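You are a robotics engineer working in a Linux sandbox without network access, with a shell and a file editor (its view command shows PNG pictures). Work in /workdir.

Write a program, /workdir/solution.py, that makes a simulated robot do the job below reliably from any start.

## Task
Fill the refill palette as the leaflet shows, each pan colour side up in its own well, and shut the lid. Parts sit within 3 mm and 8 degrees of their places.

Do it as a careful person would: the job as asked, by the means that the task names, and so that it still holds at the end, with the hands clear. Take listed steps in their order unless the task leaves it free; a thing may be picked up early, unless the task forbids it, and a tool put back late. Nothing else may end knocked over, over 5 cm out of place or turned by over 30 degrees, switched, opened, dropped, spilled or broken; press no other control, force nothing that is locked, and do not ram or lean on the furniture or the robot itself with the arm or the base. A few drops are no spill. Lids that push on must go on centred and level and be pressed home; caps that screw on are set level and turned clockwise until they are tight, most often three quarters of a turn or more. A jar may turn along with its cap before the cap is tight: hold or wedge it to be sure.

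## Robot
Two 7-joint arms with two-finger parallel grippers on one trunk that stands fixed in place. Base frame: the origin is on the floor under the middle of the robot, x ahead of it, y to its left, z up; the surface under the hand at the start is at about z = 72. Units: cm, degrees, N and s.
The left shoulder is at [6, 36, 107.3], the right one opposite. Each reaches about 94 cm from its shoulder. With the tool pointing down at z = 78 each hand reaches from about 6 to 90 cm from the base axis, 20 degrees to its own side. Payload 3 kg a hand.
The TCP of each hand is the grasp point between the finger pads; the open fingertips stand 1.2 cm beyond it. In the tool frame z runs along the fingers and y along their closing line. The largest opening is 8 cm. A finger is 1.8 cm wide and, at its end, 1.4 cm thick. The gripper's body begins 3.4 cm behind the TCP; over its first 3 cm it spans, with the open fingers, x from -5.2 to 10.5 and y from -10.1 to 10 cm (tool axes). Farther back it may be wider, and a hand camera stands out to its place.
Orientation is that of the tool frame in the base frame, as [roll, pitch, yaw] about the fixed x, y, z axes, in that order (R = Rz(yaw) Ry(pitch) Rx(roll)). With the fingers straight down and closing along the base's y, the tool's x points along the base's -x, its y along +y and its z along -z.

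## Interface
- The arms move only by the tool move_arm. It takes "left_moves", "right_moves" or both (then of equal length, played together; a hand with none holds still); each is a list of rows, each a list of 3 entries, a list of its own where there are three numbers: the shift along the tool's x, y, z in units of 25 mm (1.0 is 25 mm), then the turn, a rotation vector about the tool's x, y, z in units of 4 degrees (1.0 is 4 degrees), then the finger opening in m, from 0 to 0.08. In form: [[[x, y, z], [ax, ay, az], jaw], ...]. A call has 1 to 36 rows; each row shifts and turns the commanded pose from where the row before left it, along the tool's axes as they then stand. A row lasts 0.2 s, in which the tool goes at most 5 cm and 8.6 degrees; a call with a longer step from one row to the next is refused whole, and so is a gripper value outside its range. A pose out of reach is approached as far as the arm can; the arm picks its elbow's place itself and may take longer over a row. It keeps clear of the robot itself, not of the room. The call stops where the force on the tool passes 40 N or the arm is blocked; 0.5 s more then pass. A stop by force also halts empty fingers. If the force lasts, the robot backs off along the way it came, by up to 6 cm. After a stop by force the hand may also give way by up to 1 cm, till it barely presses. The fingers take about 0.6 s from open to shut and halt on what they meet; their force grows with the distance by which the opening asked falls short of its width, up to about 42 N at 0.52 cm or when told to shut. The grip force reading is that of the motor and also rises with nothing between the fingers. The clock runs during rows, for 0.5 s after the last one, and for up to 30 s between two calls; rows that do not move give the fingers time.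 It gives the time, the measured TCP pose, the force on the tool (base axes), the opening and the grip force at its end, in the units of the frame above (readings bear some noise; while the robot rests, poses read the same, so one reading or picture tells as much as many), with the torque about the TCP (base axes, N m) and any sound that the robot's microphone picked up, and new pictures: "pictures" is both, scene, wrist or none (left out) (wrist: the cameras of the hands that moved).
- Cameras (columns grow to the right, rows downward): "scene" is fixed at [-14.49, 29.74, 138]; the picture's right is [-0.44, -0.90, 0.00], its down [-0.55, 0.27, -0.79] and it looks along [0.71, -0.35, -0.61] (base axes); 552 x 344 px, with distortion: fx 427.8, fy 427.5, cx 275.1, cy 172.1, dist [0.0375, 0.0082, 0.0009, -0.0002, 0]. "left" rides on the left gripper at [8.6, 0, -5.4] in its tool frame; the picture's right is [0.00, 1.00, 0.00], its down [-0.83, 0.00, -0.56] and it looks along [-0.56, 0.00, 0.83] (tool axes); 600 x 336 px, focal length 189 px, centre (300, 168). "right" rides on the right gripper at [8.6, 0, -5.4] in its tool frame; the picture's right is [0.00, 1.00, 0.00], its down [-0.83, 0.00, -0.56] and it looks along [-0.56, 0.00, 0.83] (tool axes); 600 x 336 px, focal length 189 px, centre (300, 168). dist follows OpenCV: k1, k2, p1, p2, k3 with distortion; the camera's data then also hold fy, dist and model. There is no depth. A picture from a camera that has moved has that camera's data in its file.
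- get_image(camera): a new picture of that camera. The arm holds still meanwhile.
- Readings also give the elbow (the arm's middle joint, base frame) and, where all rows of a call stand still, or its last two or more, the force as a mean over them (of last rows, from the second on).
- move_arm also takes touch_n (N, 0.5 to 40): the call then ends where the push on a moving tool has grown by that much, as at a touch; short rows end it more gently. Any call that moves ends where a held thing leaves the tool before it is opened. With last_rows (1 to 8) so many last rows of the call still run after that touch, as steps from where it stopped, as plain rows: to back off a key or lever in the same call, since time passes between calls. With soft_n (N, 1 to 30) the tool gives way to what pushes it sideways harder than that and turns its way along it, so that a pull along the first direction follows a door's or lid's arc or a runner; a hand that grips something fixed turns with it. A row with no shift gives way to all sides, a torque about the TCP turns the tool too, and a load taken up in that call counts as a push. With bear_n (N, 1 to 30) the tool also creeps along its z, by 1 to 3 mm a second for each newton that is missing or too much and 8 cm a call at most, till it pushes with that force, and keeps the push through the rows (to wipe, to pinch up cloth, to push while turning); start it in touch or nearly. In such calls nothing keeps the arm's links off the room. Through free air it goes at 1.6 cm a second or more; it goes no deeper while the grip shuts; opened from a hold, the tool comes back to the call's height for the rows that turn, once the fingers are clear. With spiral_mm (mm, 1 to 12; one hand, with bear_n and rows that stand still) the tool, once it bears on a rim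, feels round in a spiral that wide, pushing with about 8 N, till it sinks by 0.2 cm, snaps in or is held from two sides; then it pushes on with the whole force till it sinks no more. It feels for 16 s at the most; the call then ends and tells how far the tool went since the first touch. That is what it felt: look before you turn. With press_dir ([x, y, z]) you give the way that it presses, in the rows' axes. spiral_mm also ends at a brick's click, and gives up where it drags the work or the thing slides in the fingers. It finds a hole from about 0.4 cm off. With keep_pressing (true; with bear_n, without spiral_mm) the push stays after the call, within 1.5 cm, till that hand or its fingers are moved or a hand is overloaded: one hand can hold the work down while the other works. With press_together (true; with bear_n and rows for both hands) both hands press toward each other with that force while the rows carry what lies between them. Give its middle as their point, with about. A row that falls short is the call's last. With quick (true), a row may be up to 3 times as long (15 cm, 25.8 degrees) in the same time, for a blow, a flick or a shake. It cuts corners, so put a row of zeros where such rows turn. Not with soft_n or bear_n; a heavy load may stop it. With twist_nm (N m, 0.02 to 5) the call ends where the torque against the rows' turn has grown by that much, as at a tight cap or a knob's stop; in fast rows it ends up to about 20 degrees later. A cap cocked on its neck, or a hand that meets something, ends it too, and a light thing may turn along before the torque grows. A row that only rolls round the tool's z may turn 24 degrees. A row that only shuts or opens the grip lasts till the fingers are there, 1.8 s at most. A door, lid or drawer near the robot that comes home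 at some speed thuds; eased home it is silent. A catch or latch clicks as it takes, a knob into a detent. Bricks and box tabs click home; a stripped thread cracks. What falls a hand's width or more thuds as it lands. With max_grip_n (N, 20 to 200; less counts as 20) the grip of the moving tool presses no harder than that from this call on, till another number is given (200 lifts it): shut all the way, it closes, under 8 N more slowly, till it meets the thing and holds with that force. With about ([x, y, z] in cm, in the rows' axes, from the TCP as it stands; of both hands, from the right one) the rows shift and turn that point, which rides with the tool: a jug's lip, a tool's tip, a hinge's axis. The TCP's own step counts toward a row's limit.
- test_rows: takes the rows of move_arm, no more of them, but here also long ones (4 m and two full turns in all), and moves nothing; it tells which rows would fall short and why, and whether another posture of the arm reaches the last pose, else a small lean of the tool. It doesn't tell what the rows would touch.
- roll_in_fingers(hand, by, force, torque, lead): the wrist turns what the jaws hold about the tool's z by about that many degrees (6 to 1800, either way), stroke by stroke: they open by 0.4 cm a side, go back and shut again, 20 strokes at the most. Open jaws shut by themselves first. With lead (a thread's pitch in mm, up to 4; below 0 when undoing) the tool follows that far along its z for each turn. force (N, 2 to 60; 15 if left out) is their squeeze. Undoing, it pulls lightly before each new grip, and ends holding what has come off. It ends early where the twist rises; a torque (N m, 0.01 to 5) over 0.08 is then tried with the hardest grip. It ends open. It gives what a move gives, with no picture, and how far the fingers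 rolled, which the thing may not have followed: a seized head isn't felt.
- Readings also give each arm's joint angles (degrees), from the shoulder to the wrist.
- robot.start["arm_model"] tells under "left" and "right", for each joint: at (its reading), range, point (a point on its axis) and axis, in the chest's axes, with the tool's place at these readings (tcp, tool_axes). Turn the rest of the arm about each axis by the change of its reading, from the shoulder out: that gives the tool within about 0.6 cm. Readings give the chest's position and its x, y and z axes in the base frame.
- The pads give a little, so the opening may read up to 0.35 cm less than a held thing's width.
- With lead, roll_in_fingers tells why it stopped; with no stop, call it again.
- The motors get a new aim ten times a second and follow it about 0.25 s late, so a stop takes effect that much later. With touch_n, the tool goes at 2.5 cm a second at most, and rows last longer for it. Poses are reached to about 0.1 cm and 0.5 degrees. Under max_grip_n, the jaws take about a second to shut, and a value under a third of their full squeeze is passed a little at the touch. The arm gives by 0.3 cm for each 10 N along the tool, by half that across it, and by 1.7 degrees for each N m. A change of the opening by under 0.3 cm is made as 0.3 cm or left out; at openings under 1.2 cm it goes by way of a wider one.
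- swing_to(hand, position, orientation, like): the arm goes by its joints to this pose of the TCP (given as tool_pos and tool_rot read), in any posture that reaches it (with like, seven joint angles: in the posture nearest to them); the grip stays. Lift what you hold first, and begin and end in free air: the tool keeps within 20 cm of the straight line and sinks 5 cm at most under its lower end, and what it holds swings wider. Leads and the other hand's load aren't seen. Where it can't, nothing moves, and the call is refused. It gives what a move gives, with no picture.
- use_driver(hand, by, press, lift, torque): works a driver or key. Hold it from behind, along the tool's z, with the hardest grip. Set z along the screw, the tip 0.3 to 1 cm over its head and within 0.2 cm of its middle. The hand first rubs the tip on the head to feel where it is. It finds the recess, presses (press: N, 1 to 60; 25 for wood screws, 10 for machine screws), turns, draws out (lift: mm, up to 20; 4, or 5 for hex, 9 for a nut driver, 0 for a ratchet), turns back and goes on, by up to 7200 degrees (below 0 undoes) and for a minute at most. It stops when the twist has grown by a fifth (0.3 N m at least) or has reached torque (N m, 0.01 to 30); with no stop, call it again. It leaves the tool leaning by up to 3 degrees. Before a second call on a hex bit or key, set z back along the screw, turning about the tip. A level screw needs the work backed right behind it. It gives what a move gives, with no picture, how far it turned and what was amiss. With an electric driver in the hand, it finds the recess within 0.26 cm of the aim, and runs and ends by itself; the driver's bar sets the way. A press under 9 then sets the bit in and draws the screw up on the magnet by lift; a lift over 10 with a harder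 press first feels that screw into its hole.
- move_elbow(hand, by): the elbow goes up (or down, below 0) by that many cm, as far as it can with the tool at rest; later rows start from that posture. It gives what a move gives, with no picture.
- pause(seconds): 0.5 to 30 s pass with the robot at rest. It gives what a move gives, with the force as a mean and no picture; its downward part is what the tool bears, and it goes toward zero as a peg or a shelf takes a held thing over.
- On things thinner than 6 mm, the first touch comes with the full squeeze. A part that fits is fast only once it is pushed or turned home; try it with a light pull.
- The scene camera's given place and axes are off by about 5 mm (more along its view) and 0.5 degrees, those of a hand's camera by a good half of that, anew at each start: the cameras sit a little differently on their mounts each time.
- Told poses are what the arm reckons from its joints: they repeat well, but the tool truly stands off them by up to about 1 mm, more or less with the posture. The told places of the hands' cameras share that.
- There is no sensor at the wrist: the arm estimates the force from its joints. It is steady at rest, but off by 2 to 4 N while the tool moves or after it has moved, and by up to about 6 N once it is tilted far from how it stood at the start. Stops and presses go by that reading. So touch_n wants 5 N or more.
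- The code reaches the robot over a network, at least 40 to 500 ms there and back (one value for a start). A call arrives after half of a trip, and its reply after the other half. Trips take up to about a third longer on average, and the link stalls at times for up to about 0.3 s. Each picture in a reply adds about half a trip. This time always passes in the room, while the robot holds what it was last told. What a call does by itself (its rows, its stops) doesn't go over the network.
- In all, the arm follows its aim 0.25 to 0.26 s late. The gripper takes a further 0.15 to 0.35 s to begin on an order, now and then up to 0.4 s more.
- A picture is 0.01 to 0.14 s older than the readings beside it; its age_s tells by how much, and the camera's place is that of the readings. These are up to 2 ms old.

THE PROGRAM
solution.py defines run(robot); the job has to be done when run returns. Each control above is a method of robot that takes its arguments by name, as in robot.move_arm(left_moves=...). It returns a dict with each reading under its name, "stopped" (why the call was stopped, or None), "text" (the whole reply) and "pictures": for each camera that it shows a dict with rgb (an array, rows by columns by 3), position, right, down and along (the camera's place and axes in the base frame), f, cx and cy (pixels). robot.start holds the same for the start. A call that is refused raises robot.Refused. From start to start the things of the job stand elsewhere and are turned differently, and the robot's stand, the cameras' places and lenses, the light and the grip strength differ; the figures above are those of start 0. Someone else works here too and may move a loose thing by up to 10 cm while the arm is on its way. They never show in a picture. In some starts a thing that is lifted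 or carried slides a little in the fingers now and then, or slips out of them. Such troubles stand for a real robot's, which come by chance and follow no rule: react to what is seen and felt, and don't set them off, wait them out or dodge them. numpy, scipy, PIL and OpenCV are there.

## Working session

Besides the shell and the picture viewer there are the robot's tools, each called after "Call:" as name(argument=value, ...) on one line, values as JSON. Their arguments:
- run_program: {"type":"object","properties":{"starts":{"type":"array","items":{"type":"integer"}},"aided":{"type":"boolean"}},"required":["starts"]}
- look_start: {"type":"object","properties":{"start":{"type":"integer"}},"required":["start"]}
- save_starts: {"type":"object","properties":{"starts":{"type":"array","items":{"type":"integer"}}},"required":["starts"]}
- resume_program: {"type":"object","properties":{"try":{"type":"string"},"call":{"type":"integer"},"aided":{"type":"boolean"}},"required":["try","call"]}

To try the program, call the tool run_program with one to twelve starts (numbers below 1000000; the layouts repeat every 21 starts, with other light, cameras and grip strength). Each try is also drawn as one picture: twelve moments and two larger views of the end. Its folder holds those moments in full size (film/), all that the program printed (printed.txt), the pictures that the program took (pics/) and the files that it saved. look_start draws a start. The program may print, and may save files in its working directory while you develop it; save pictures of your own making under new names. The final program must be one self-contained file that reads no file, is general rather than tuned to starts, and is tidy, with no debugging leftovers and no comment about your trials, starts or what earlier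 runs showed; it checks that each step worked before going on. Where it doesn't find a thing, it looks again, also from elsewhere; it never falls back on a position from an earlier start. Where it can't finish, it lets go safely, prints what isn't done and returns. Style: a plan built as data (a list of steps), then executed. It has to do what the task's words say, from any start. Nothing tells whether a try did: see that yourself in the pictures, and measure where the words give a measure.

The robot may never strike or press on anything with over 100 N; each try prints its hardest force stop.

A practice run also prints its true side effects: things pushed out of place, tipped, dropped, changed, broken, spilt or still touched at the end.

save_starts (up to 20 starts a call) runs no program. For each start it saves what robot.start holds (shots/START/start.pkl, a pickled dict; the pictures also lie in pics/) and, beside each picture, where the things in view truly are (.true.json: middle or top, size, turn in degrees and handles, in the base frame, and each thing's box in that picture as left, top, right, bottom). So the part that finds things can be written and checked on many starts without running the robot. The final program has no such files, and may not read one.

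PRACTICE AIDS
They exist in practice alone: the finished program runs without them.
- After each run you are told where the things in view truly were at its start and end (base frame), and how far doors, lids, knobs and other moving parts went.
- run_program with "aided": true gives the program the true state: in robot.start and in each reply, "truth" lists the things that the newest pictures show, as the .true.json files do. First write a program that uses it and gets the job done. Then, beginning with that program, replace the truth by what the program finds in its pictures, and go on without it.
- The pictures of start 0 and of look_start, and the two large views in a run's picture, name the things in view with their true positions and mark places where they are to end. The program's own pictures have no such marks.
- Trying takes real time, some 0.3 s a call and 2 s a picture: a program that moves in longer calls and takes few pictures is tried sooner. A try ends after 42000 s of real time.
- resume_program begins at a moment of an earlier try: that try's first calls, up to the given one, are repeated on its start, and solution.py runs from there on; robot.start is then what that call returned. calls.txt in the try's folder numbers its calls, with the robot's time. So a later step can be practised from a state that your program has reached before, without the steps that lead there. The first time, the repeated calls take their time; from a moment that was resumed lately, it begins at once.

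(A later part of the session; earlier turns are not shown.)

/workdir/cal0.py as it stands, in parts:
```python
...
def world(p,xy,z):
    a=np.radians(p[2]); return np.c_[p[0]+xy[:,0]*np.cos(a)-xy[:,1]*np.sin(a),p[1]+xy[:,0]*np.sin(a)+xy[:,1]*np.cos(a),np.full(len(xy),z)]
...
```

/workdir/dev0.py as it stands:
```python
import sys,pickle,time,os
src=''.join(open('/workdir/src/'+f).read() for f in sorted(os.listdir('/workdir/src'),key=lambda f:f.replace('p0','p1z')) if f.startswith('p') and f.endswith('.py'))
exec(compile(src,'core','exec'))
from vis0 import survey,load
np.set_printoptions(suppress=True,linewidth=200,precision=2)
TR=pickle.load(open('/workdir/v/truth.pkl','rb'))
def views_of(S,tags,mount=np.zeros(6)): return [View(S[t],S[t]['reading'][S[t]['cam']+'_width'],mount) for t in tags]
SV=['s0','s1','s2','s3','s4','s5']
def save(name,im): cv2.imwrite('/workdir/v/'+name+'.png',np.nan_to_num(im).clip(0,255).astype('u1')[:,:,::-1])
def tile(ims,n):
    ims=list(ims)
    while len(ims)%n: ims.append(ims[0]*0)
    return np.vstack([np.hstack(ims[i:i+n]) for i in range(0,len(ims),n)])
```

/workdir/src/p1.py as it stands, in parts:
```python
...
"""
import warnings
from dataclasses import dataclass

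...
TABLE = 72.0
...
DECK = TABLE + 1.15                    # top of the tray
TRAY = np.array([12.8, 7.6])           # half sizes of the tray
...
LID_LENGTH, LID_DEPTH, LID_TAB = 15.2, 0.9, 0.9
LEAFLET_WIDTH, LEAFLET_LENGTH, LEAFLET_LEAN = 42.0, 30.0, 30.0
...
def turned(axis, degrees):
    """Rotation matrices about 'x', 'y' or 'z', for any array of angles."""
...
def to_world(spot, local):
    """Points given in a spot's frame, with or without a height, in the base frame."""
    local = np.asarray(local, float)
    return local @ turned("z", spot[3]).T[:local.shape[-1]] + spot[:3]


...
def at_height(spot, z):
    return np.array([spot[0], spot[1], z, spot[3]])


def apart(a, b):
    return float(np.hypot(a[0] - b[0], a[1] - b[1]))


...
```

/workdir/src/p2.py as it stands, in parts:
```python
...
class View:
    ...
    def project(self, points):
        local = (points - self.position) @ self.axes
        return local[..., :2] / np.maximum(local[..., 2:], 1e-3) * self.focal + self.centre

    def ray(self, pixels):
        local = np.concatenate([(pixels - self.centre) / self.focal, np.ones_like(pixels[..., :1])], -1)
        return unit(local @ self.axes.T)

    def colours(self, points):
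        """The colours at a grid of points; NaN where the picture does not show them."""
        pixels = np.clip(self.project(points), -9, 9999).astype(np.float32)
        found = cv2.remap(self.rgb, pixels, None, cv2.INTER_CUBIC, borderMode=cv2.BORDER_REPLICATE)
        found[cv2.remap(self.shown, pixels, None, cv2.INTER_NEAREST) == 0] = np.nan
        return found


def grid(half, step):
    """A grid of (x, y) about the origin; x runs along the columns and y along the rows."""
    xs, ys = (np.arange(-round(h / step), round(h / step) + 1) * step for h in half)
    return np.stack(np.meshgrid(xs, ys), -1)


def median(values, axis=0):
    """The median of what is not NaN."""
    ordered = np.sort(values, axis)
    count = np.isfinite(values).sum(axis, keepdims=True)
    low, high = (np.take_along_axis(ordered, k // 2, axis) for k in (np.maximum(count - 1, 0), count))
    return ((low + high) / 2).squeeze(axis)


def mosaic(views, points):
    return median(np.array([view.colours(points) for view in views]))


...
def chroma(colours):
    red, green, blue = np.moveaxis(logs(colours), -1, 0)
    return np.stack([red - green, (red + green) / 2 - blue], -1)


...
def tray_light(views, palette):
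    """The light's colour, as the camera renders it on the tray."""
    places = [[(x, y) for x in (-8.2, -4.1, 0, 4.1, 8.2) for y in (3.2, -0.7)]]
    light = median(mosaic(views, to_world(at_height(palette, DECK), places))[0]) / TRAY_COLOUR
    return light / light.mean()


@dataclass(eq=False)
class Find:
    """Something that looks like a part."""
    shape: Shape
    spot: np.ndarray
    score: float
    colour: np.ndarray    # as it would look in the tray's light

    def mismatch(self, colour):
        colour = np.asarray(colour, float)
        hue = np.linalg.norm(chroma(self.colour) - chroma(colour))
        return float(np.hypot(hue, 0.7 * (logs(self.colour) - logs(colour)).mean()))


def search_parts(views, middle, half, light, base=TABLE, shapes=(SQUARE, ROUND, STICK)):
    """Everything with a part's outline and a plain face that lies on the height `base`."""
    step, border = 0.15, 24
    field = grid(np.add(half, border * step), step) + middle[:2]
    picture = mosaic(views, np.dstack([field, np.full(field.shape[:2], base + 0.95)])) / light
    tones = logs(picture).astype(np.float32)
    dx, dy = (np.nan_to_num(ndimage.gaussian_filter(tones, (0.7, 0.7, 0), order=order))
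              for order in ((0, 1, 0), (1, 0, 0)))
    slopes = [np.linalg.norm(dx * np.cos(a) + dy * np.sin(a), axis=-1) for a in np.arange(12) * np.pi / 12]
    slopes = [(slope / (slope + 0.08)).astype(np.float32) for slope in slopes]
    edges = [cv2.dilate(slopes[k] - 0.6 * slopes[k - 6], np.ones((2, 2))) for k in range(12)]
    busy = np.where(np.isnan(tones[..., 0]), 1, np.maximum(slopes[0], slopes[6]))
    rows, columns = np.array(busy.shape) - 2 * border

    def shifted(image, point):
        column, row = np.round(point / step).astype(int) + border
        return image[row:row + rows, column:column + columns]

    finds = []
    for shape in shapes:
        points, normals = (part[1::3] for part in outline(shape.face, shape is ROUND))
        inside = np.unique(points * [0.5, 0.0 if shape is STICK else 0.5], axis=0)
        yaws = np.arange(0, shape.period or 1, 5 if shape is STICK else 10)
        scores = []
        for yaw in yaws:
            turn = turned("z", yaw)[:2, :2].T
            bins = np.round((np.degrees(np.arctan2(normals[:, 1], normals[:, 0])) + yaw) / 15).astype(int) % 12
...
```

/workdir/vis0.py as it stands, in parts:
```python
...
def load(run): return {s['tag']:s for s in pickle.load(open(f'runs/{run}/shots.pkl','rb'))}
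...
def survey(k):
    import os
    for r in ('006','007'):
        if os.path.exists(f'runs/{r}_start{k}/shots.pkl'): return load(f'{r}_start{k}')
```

View /workdir/v/a.png

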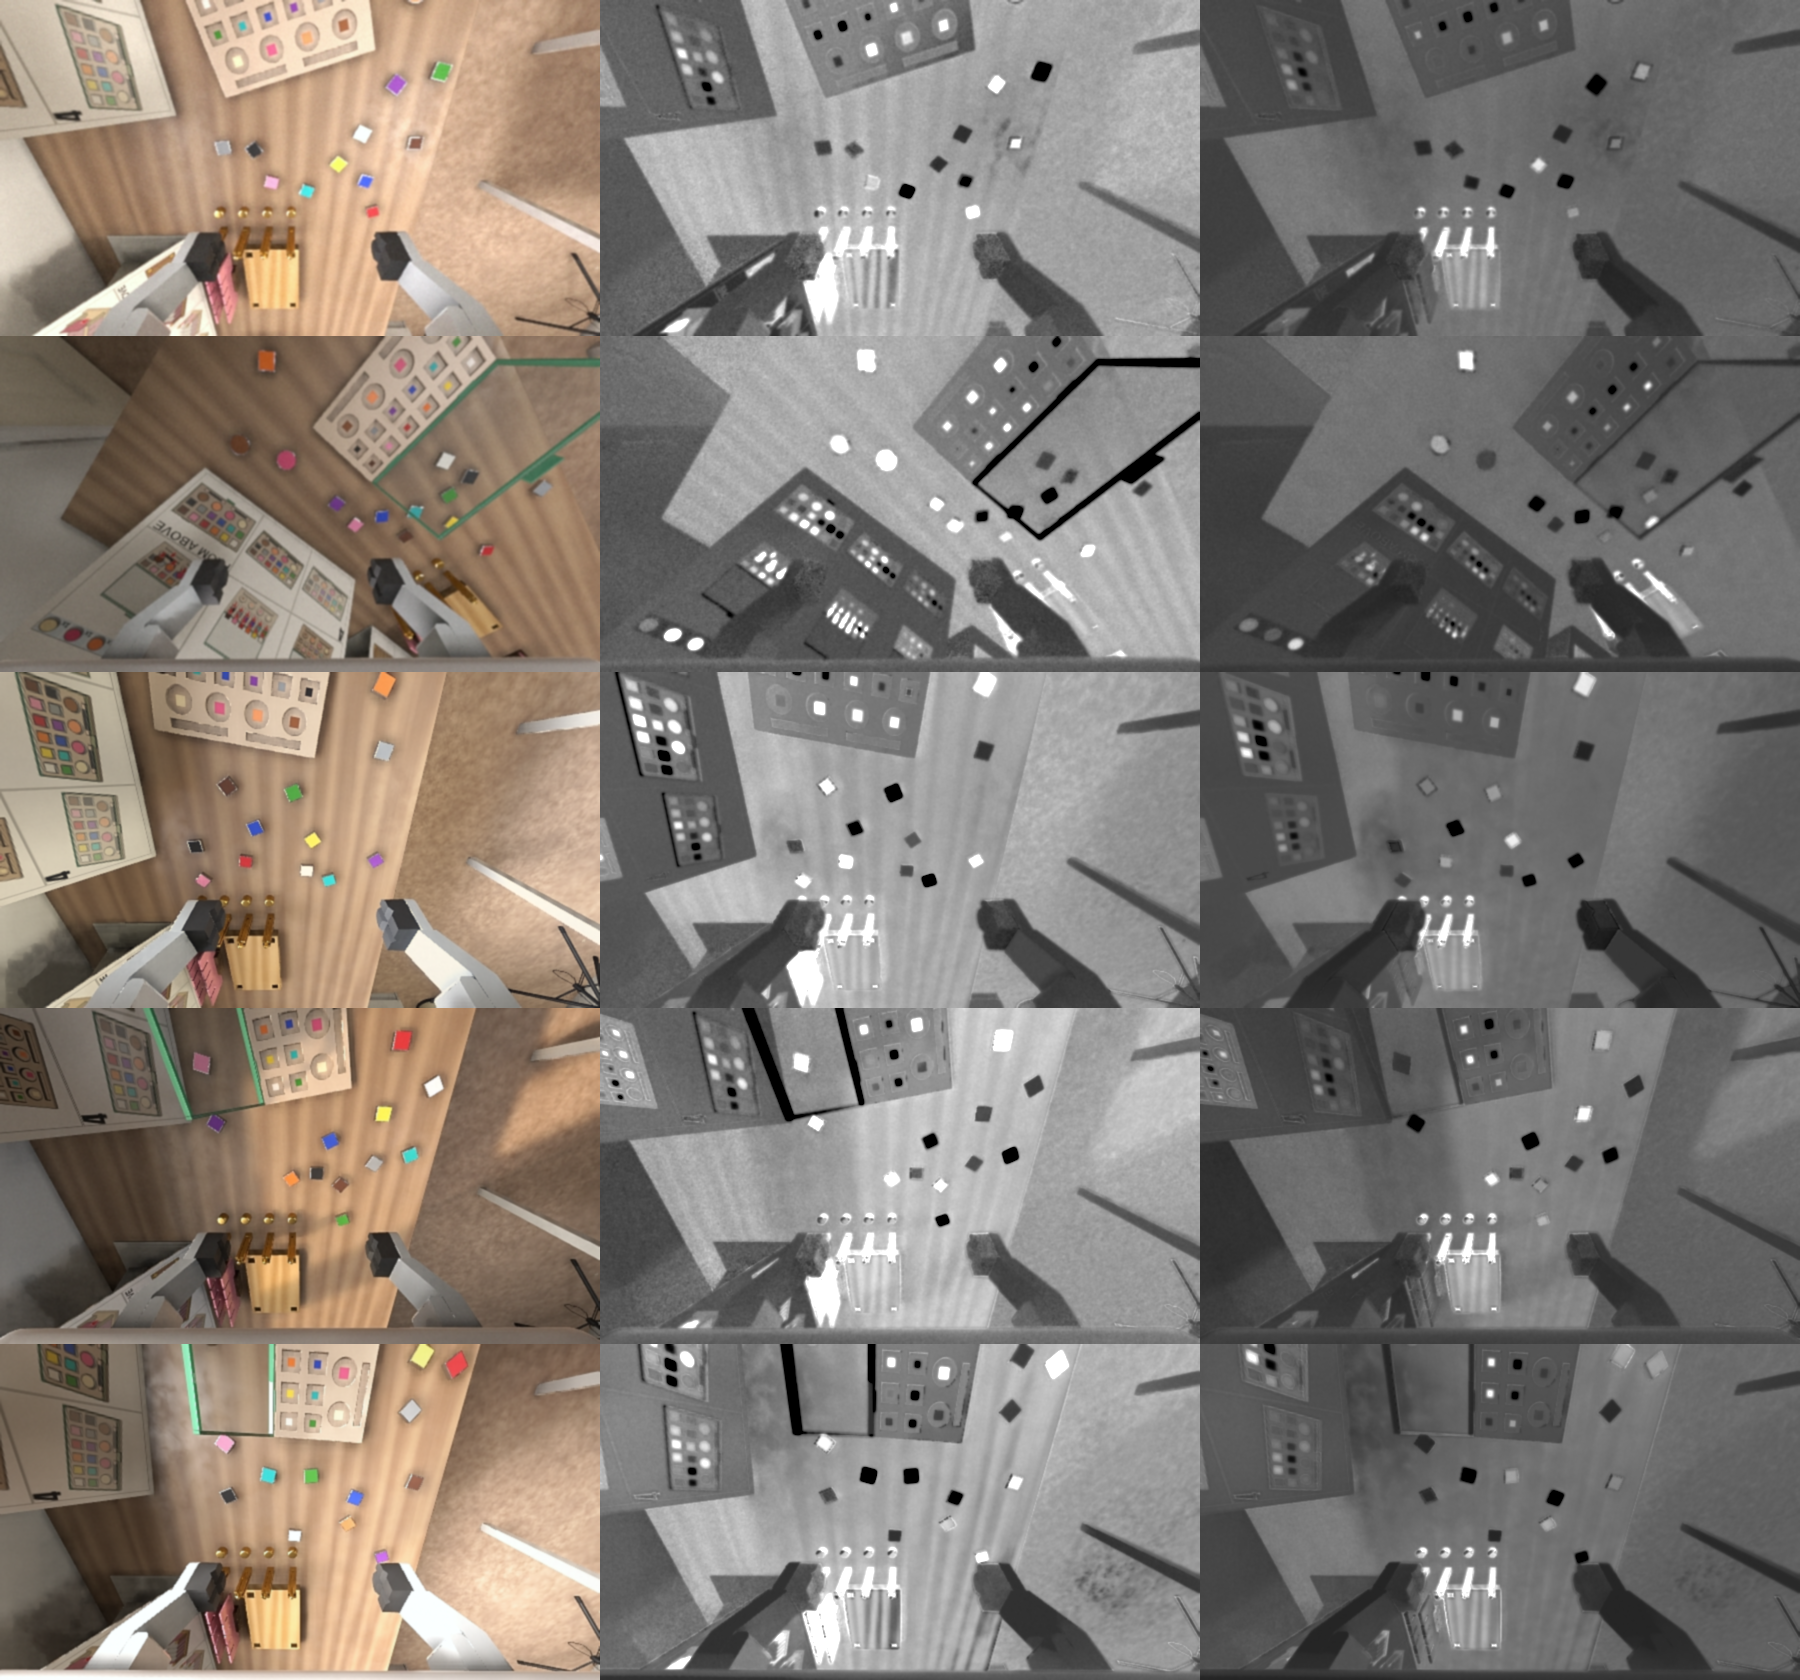

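```bash
cd /workdir && python - <<'E'
s=open('src/p1.py').read()
s+='''
@dataclass
class Box:
    middle: np.ndarray
    axes: np.ndarray
    half: np.ndarray

    @classmethod
    def spanning(cls, origin, axes, low, high):
        low, high = np.array(low, float), np.array(high, float)
        return cls(origin + axes @ (low + high) / 2, axes, (high - low) / 2)

    @classmethod
    def standing(cls, spot, half):
        """From the table up to the spot's height."""
        return cls.spanning(spot[:3], turned("z", spot[3]), (-half[0], -half[1], TABLE - spot[2]), (*half, 0))

    def distance(self, points):
        beyond = np.abs((points - self.middle) @ self.axes) - self.half
        return np.linalg.norm(np.maximum(beyond, 0), axis=-1) + np.minimum(beyond.max(-1), 0)

    def corners(self):
        signs = np.array([(x, y, z) for x in (-1, 1) for y in (-1, 1) for z in (-1, 1)])
        return self.middle + (signs * self.half) @ self.axes.T


def lid_frame(palette, angle):
    """The hinge's middle, and axes along the hinge, from the lid's free edge to the hinge and out of its top."""
    return to_world(at_height(palette, DECK), (0, TRAY[1])), turned("z", palette[3]) @ turned("x", -angle)


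def lid_box(palette, angle):
    return Box.spanning(*lid_frame(palette, angle), (-TRAY[0], -LID_LENGTH, 0), (TRAY[0], 0, LID_DEPTH))


def lid_boxes(palette, angle):
    """The pane, the four bars of its frame and the tab."""
    frame, x, y, z = lid_frame(palette, angle), TRAY[0], -LID_LENGTH, LID_DEPTH
    return [Box.spanning(*frame, low, high) for low, high in (
        ((-x, y, z - 0.25), (x, 0, z)), ((-x, y, 0), (x, y + 0.4, z)), ((-x, -0.4, 0), (x, 0, z)),
        ((-x, y, 0), (0.4 - x, 0, z)), ((x - 0.4, y, 0), (x, 0, z)), ((-1.7, y - LID_TAB, 0.3), (1.7, y, z)))]


def leaflet_axes(yaw):
    """Along the foot, up the sheet and out of its printed side."""
    return turned("z", yaw) @ turned("x", 90 - LEAFLET_LEAN)


def leaflet_box(foot, thickness):
    return Box.spanning(foot[:3], leaflet_axes(foot[3]),
                        (-LEAFLET_WIDTH / 2, 0, -thickness), (LEAFLET_WIDTH / 2, LEAFLET_LENGTH, 0))

'''
open('src/p1.py','w').write(s)
s=open('src/p2.py').read()
s=s.replace('''    def colours(self, points):
        """The colours at a grid of points; NaN where the picture does not show them."""
        pixels = np.clip(self.project(points), -9, 9999).astype(np.float32)
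        found = cv2.remap(self.rgb, pixels, None, cv2.INTER_CUBIC, borderMode=cv2.BORDER_REPLICATE)
        found[cv2.remap(self.shown, pixels, None, cv2.INTER_NEAREST) == 0] = np.nan
        return found
''','''    def colours(self, points):
        """The colours at a grid of points; NaN where the picture does not show them."""
        pixels = np.clip(self.project(points), -9, 9999).astype(np.float32)
        found = cv2.remap(self.rgb, pixels, None, cv2.INTER_CUBIC, borderMode=cv2.BORDER_REPLICATE)
        found[cv2.remap(self.shown, pixels, None, cv2.INTER_NEAREST) == 0] = np.nan
        return found

    def without(self, boxes):
        """The same view, less all that lies on or behind these boxes."""
        view = copy.copy(self)
        rays = self.ray(np.dstack(np.indices(self.shown.shape, float)[::-1]))
        for box in boxes:
            start, along = (self.position - box.middle) @ box.axes, rays @ box.axes + 1e-9
            first, second = ((side * (box.half + 0.25) - start) / along for side in (-1, 1))
            enter, leave = np.minimum(first, second).max(-1), np.maximum(first, second).min(-1)
            view.shown = view.shown & (leave < np.maximum(enter, 0))
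        return view
''')
s+='''
def find_lid(views, palette):
    """The lid's angle, from the green of its frame; None where the frame does not show."""
    along = np.linspace(0, 1, 24)[:, None]
    x, y = TRAY[0] - 0.2, 0.2 - LID_LENGTH
    bars = np.vstack([np.add(a, along * np.subtract(b, a)) for a, b in (
        ((-x, y), (x, y)), ((-x, y / 3), (-x, y)), ((x, y / 3), (x, y)))])
    frame = np.vstack([np.c_[bars, np.full(len(bars), depth)] for depth in (0.15, 0.45, 0.75)])
    angles = np.arange(-4, 135, 0.5)
    hinge, axes = lid_frame(palette, angles)
    hues = chroma(np.concatenate([view.colours(hinge + frame @ axes.transpose(0, 2, 1)) for view in views], 1))
    green = np.clip(-hues[..., 0] / 0.2, 0, 1)
    score = np.nansum(green, 1) / (np.isfinite(green).sum(1) + 20)
    if score.max() < 0.4:
        return None
    weight = np.maximum(score - 0.8 * score.max(), 0) * (np.abs(angles - angles[score.argmax()]) < 6)
    return float(angles @ weight / weight.sum())


def find_leaflet(views, light, palette):
    """The spot of the leaflet's foot, where pale paper rises from the ruddy table; None without one."""
    edge = LEAFLET_WIDTH / 2
    rim = np.array([(x, 0, 0, -1) for x in np.linspace(1 - edge, edge - 1, 16)]
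                   + [(side * edge, y, side, 0) for side in (-1, 1) for y in (2, 5, 8, 11, 14)])

    def contrast(feet, gap):
        tones = []
        for side in (-1, 1):
            local = np.c_[rim[:, :2] + side * gap * rim[:, 2:], np.zeros(len(rim))]
            points = feet[:, None, :3] + local @ leaflet_axes(feet[:, 3]).transpose(0, 2, 1)
            tones.append(np.array([np.clip(chroma(view.colours(points) / light)[..., 0], 0.09, 0.17)
                                   for view in views]))
        step = np.nan_to_num(median((tones[1] - tones[0]) / 0.08))
        return np.where(rim[:, 2] == 0, 1.0, 0.7) @ step.T / len(rim)

    feet = np.array([(*(palette[:2] + shift), TABLE, np.degrees(np.arctan2(shift[1], shift[0])) - 90 + turn)
                     for shift in grid((54, 54), 3.0).reshape(-1, 2) if 12 < np.hypot(*shift) < 54
                     for turn in range(-60, 61, 10)])
    feet = feet[np.argsort(-contrast(feet, 2.5))[:4]]
    nudges = np.array([(x, y, 0, 2 * t) for x in (-1, 0, 1) for y in (-1, 0, 1) for t in (-1, 0, 1)])
    for size in (2.0, 2.0, 1.0, 1.0, 1.0, 0.5, 0.5, 0.5, 0.25, 0.25):
        trials = feet[:, None] + nudges * size
        scores = contrast(trials.reshape(-1, 4), size).reshape(len(feet), -1)
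        feet = trials[np.arange(len(feet)), scores.argmax(1)]
    scores = contrast(feet, 0.8)
    print(scores, end=' ')
    return feet[scores.argmax()] if scores.max() > 0.25 else None


def find_clutter(views, light, known):
    """Boxes around strongly coloured things that stand on the table, other than the `known` boxes."""
    step = 0.5
    field = grid((45, 55), step) + (65, 5)
    table = median(chroma(mosaic(views, np.dstack([field, np.full(field.shape[:2], TABLE)])) / light).reshape(-1, 2))
    boxes = []
    for z in TABLE + np.arange(1.2, 14, 1.5):
        points = np.dstack([field, np.full(field.shape[:2], z)])
        hues = np.array([chroma(view.colours(points) / light) - table for view in views])
        odd = [cv2.dilate(((hue > (0.2, 0.2)).any(-1)).astype(np.uint8), np.ones((2, 2))) for hue in hues]
        solid = np.sum(odd, 0) >= np.maximum(2, 0.7 * np.isfinite(hues[..., 0]).sum(0))
        for box in known:
            solid &= box.distance(points * [1, 1, 0] + [0, 0, TABLE]) > 1.0
        labels, count = ndimage.label(solid)
        for label in range(1, count + 1):
            cells = field[labels == label].astype(np.float32)
            if len(cells) >= 3:
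                (x, y), size, yaw = cv2.minAreaRect(cells)
                boxes.append(Box.standing(np.array([x, y, z + 1.5, yaw]), np.array(size) / 2 + 0.4))
    return boxes

'''
open('src/p2.py','w').write(s)
s=open('src/p1.py').read().replace('import warnings\n','import copy\n'); open('src/p1.py','w').write(s)
E
cat >> dev0.py <<'E'
def drawbox(im,v,b,col):
    c=b.corners(); p=v.project(c)
    for i in range(8):
        for j in (1,2,4):
            if not i&j and ((c[[i,i|j]]-v.position)@v.axes[:,2]>1).all(): cv2.line(im,tuple((p[i]*8).astype(int).tolist()),tuple((p[i|j]*8).astype(int).tolist()),col,1,cv2.LINE_AA,3)
E
cat > t1.py <<'E'
from dev0 import *
CAL=pickle.load(open('v/cal.pkl','rb'))
ims=[];W={}
for k in range(20):
    S=survey(k); V=views_of(S,SV+['l0','l1','l2'],CAL[k][0][1]); pal=CAL[k][0][0]; light=tray_light(V,pal)
    t0=time.time(); a=find_lid(V,pal); t1=time.time(); V2=[v.without([lid_box(pal,a)]) for v in V]; t2=time.time()
    f=find_leaflet(V,light,pal); t3=time.time()
    known=[Box.standing(at_height(pal,DECK),TRAY)]+[Box.standing(np.r_[t['centre'][:2],73,0],(1.8,1.8)) for n,t in TR[k].items() if n!='refill']
    V3=[v.without([leaflet_box(f,.5)]) for v in V2]
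    B=find_clutter(V3,light,known); t4=time.time()
    print(k,round(a,1),f,len(B),np.diff([t0,t1,t2,t3,t4]))
    W[k]=(pal,a,f,[(b.middle,b.axes,b.half) for b in B])
    v=V[3]; im=v.rgb.astype('u1').copy()
    for b in B: drawbox(im,v,b,(0,255,255))
    drawbox(im,v,leaflet_box(f,.1),(255,0,0)); drawbox(im,v,lid_box(pal,a),(0,0,255)); ims.append(im)
pickle.dump(W,open('v/world.pkl','wb'))
save('a',tile([ims[k] for k in (0,1,3,4,6,7,9,10,12,14,17,18)],3))
E
python t1.py
```

```text
[0.77 0.77 0.77 0.78] 0 112.0 [  46.11  -25.91   72.   -175.54] 106 [0.08 0.31 0.88 1.43]
[0.69 0.7  0.69 0.69] 1 111.5 [  50.62  -25.52   72.   -170.03] 111 [0.06 0.32 0.84 1.58]
[0.59 0.61 0.58 0.6 ] 2 111.9 [  20.01  -13.57   72.   -269.69] 163 [0.05 0.33 0.87 1.55]
[0.84 0.84 0.84 0.84] 3 111.9 [  57.87  -30.01   72.   -184.31] 83 [0.05 0.33 0.95 1.46]
[0.54 0.61 0.62 0.52] 4 111.9 [  57.44  -32.84   72.   -185.8 ] 85 [0.05 0.32 0.83 1.4 ]
[0.75 0.75 0.75 0.75] 5 111.7 [  53.43  -31.25   72.   -182.5 ] 109 [0.05 0.29 0.85 1.33]
[0.72 0.72 0.72 0.55] 6 111.9 [  45.84  -27.16   72.   -176.81] 117 [0.05 0.27 0.76 1.47]
[0.84 0.85 0.85 0.84] 7 112.1 [  84.01   -4.05   72.   -130.69] 68 [0.05 0.32 0.88 1.55]
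[0.39 0.36 0.33 0.39] 8 111.8 [  24.82  -21.54   72.   -269.39] 106 [0.05 0.31 0.94 1.64]
[0.47 0.45 0.47 0.45] 9 112.2 [19.86 -0.04 72.   90.  ] 167 [0.05 0.36 0.91 1.46]
[0.88 0.88 0.88 0.88] 10 111.9 [  60.1   -29.51   72.   -185.07] 107 [0.05 0.32 0.85 1.45]
[0.7  0.43 0.55 0.48] 11 112.1 [  47.74  -23.02   72.   -187.13] 125 [0.04 0.3  0.85 1.37]
[0.56 0.56 0.5  0.57] 12 112.3 [  19.83   -2.21   72.   -269.79] 134 [0.04 0.26 0.71 1.4 ]
[0.65 0.55 0.58 0.38] 13 112.0 [  60.41  -27.32   72.   -175.3 ] 120 [0.06 0.32 0.87 1.58]
[0.59 0.57 0.6  0.58] 14 112.1 [  66.64  -38.07   72.   -224.87] 104 [0.05 0.34 0.94 1.61]
[0.64 0.63 0.62 0.59] 15 111.7 [  54.53  -24.82   72.   -175.05] 88 [0.06 0.34 0.84 1.46]
[0.4  0.36 0.57 0.38] 16 112.2 [  19.98   -9.46   72.   -270.07] 157 [0.05 0.31 0.84 1.44]
[0.45 0.55 0.52 0.57] 17 111.9 [  19.92   -5.9    72.   -269.69] 169 [0.05 0.3  0.81 1.34]
[0.53 0.53 0.5  0.48] 18 112.1 [  49.08  -25.49   72.   -168.43] 108 [0.05 0.31 0.98 1.56]
[0.82 0.82 0.82 0.82] 19 111.8 [  58.78  -31.69   72.   -190.81] 95 [0.06 0.33 0.91 1.59]
```

View /workdir/v/a.png

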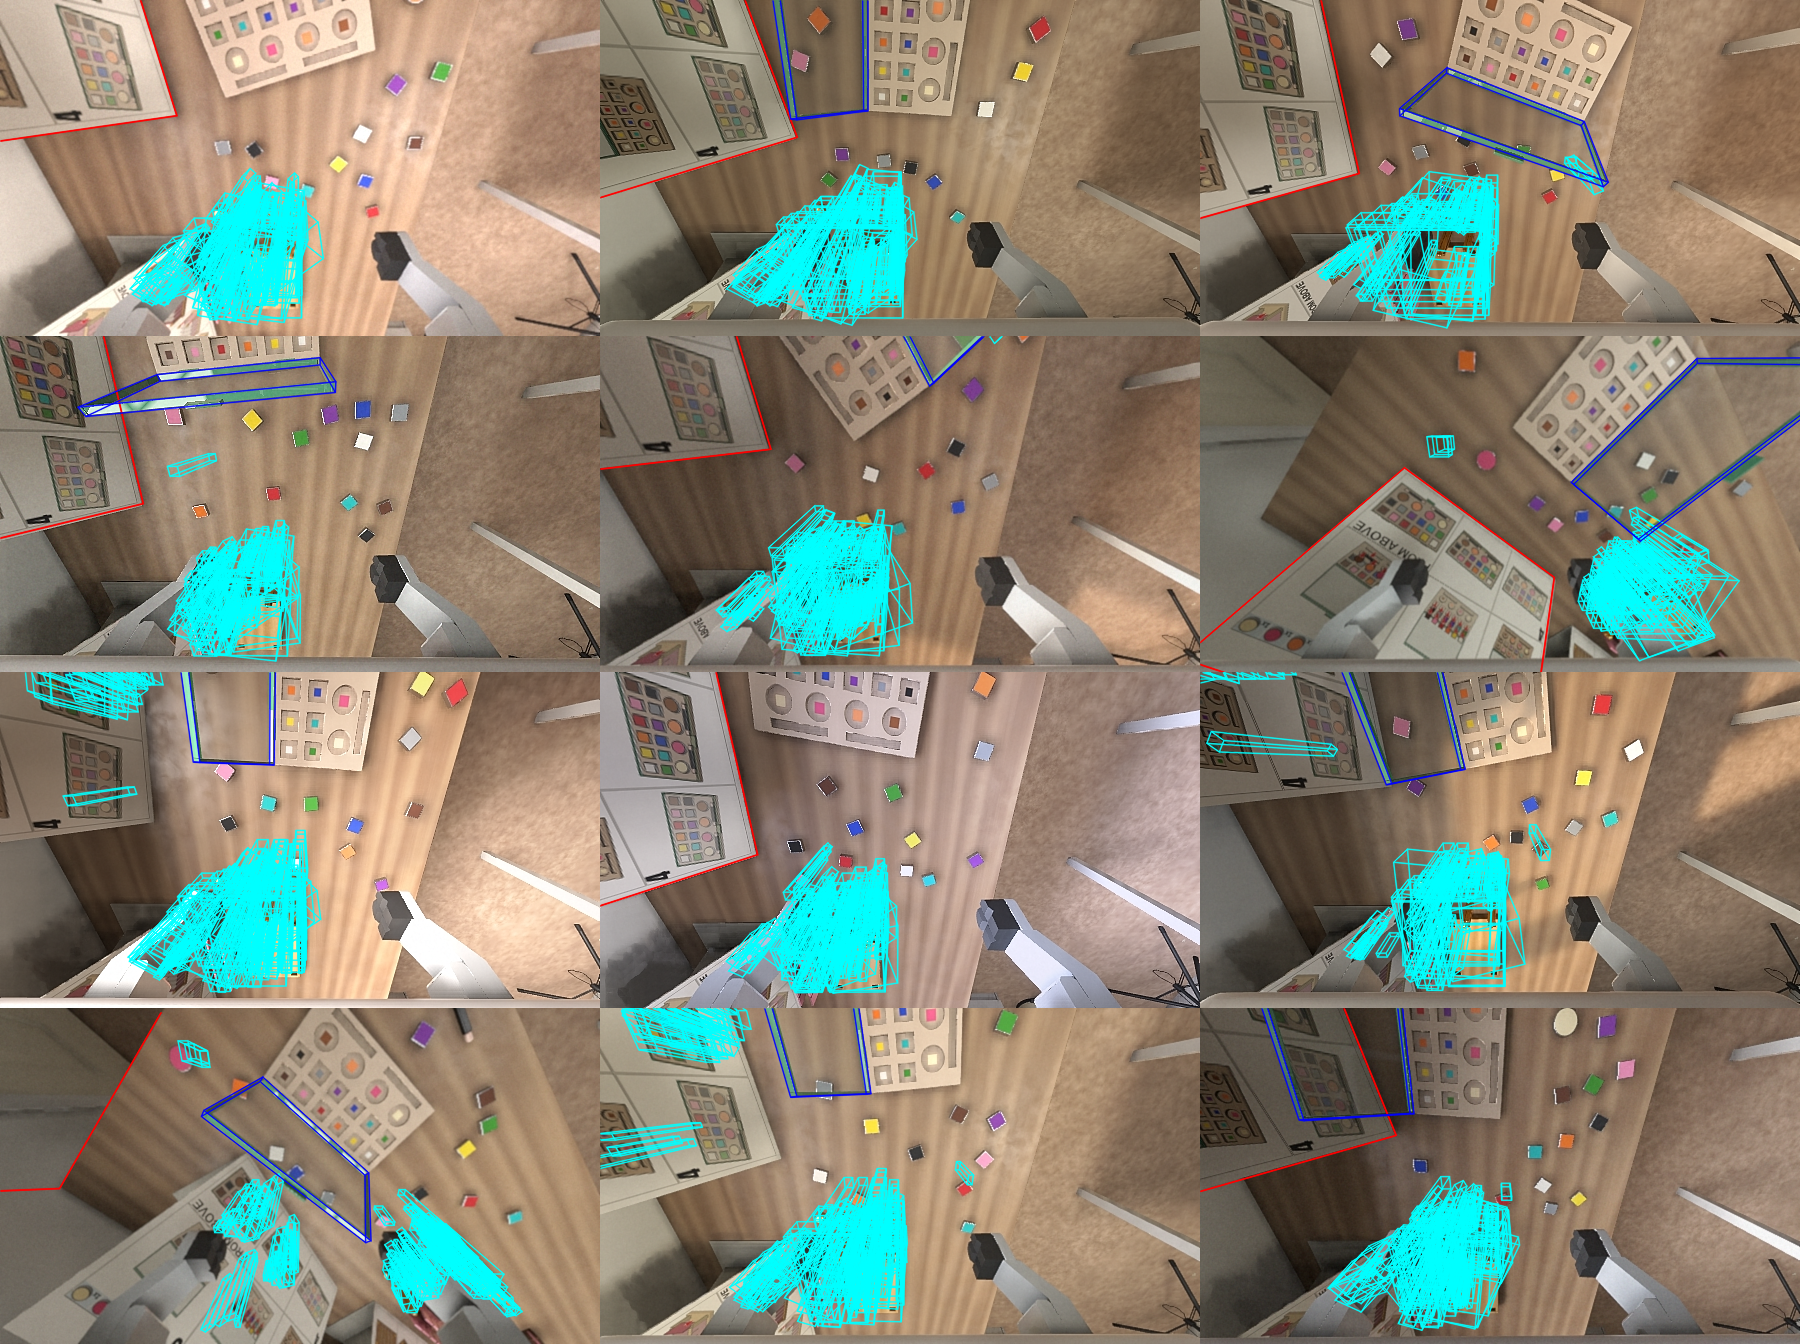

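```bash
cd /workdir && python - <<'E'
s=open('src/p2.py').read()
i=s.index('    feet = np.array([(*(palette[:2] + shift)'); j=s.index('def find_clutter')
s=s[:i]+'''    def printed(foot):
        """How well the views agree on what is printed on the sheet."""
        sheet = foot[:3] + (grid((edge - 2, 8), 0.4) + (0, 10)) @ leaflet_axes(foot[3]).T[:2]
        inks = [chroma(view.colours(sheet)).reshape(-1, 2) for view in views]
        inks = np.array([np.nan_to_num(ink - median(ink)).ravel() for ink in inks])
        agreement = inks @ inks.T
        return (agreement.sum() - agreement.trace()) / (agreement.trace() + 50)

    trials = np.array([(*(palette[:2] + shift), TABLE, np.degrees(np.arctan2(shift[1], shift[0])) - 90 + turn)
                       for shift in grid((54, 54), 3.0).reshape(-1, 2) if 12 < np.hypot(*shift) < 54
                       for turn in range(-60, 61, 10)])
    feet = []
    for foot in trials[np.argsort(-contrast(trials, 2.5))[:400]]:
        if len(feet) < 14 and all(apart(foot, other) > 8 for other in feet):
            feet.append(foot)
    feet = np.array(feet)
    nudges = np.array([(x, y, 0, 2 * t) for x in (-1, 0, 1) for y in (-1, 0, 1) for t in (-1, 0, 1)])
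    for size in np.repeat([2.0, 1.0, 0.5, 0.25], 3):
        trials = feet[:, None] + nudges * size
        scores = contrast(trials.reshape(-1, 4), size).reshape(len(feet), -1)
        feet = trials[np.arange(len(feet)), scores.argmax(1)]
    scores = contrast(feet, 0.8) * np.clip([printed(foot) for foot in feet], 0, 1)
    print(contrast(feet, 0.8)[np.argsort(-scores)[:4]], np.array([printed(f) for f in feet[np.argsort(-scores)[:4]]]), end=' ')
    return feet[scores.argmax()] if scores.max() > 0.15 else None


'''+s[j:]
open('src/p2.py','w').write(s)
E
cat > t2.py <<'E'
from dev0 import *
CAL=pickle.load(open('v/cal.pkl','rb'))
for k in range(20):
    S=survey(k); V=views_of(S,SV+['l0','l1','l2'],CAL[k][0][1]); pal=CAL[k][0][0]; light=tray_light(V,pal)
    a=find_lid(V,pal); V2=[v.without(lid_boxes(pal,a)[1:]) for v in V]
    f=find_leaflet(V2,light,pal)
    print(k,f)
E
python t2.py
```

```text
[0.82 0.53 0.52 0.32] [1.79 1.85 1.59 1.22] 0 [  46.11  -25.91   72.   -175.45]
[0.71 0.44 0.39 0.35] [2.04 2.02 1.82 1.83] 1 [  50.62  -25.52   72.   -169.84]
[0.48 0.32 0.3  0.23] [1.58 1.8  1.41 0.84] 2 [  44.76  -30.57   72.   -169.45]
[0.84 0.84 0.84 0.39] [2.11 2.11 2.11 1.24] 3 [  57.87  -30.01   72.   -184.46]
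[0.57 0.32 0.38 0.18] [2.3  2.17 0.54 1.4 ] 4 [  57.44  -32.84   72.   -186.26]
[0.77 0.45 0.43 0.39] [1.71 1.66 1.64 1.48] 5 [  53.43  -31.25   72.   -182.63]
[0.72 0.55 0.47 0.47] [1.93 1.68 1.53 2.49] 6 [  45.84  -27.16   72.   -176.96]
[0.84 0.8  0.51 0.36] [1.88 1.89 1.79 1.48] 7 [  84.01   -4.05   72.   -131.37]
[0.48 0.27 0.33 0.15] [1.75 1.61 0.52 0.57] 8 [  50.07  -32.04   72.   -183.54]
[0.36 0.24 0.24 0.25] [2.04 0.63 0.47 0.4 ] 9 [  53.86  -26.54   72.   -192.  ]
[0.88 0.59 0.53 0.34] [2.63 2.6  2.5  0.93] 10 [  60.1   -29.51   72.   -185.07]
[0.77 0.43 0.38 0.55] [1.88 1.74 1.85 0.17] 11 [  47.74  -23.02   72.   -187.13]
[0.53 0.36 0.3  0.28] [1.4  1.27 1.04 1.34] 12 [  45.33  -21.71   72.   -179.46]
[0.67 0.66 0.42 0.54] [1.57 1.57 1.45 0.14] 13 [  60.41  -27.32   72.   -175.5 ]
[0.52 0.58 0.59 0.6 ] [1.89 0.25 0.18 0.17] 14 [  91.39   -2.32   72.   -150.93]
[0.67 0.32 0.24 0.21] [1.81 1.68 1.67 0.98] 15 [  54.53  -24.82   72.   -175.05]
[0.66 0.29 0.18 0.57] [1.42 1.43 0.88 0.2 ] 16 [  48.98  -25.21   72.   -184.  ]
[0.72 0.71 0.47 0.27] [1.96 1.96 1.89 0.95] 17 [  52.92  -27.15   72.   -173.97]
[0.53 0.41 0.29 0.3 ] [1.35 1.07 1.7  0.5 ] 18 [  49.08  -25.49   72.   -168.43]
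[0.82 0.62 0.52 0.2 ] [2.21 2.18 1.97 1.64] 19 [  58.78  -31.69   72.   -190.5 ]
```

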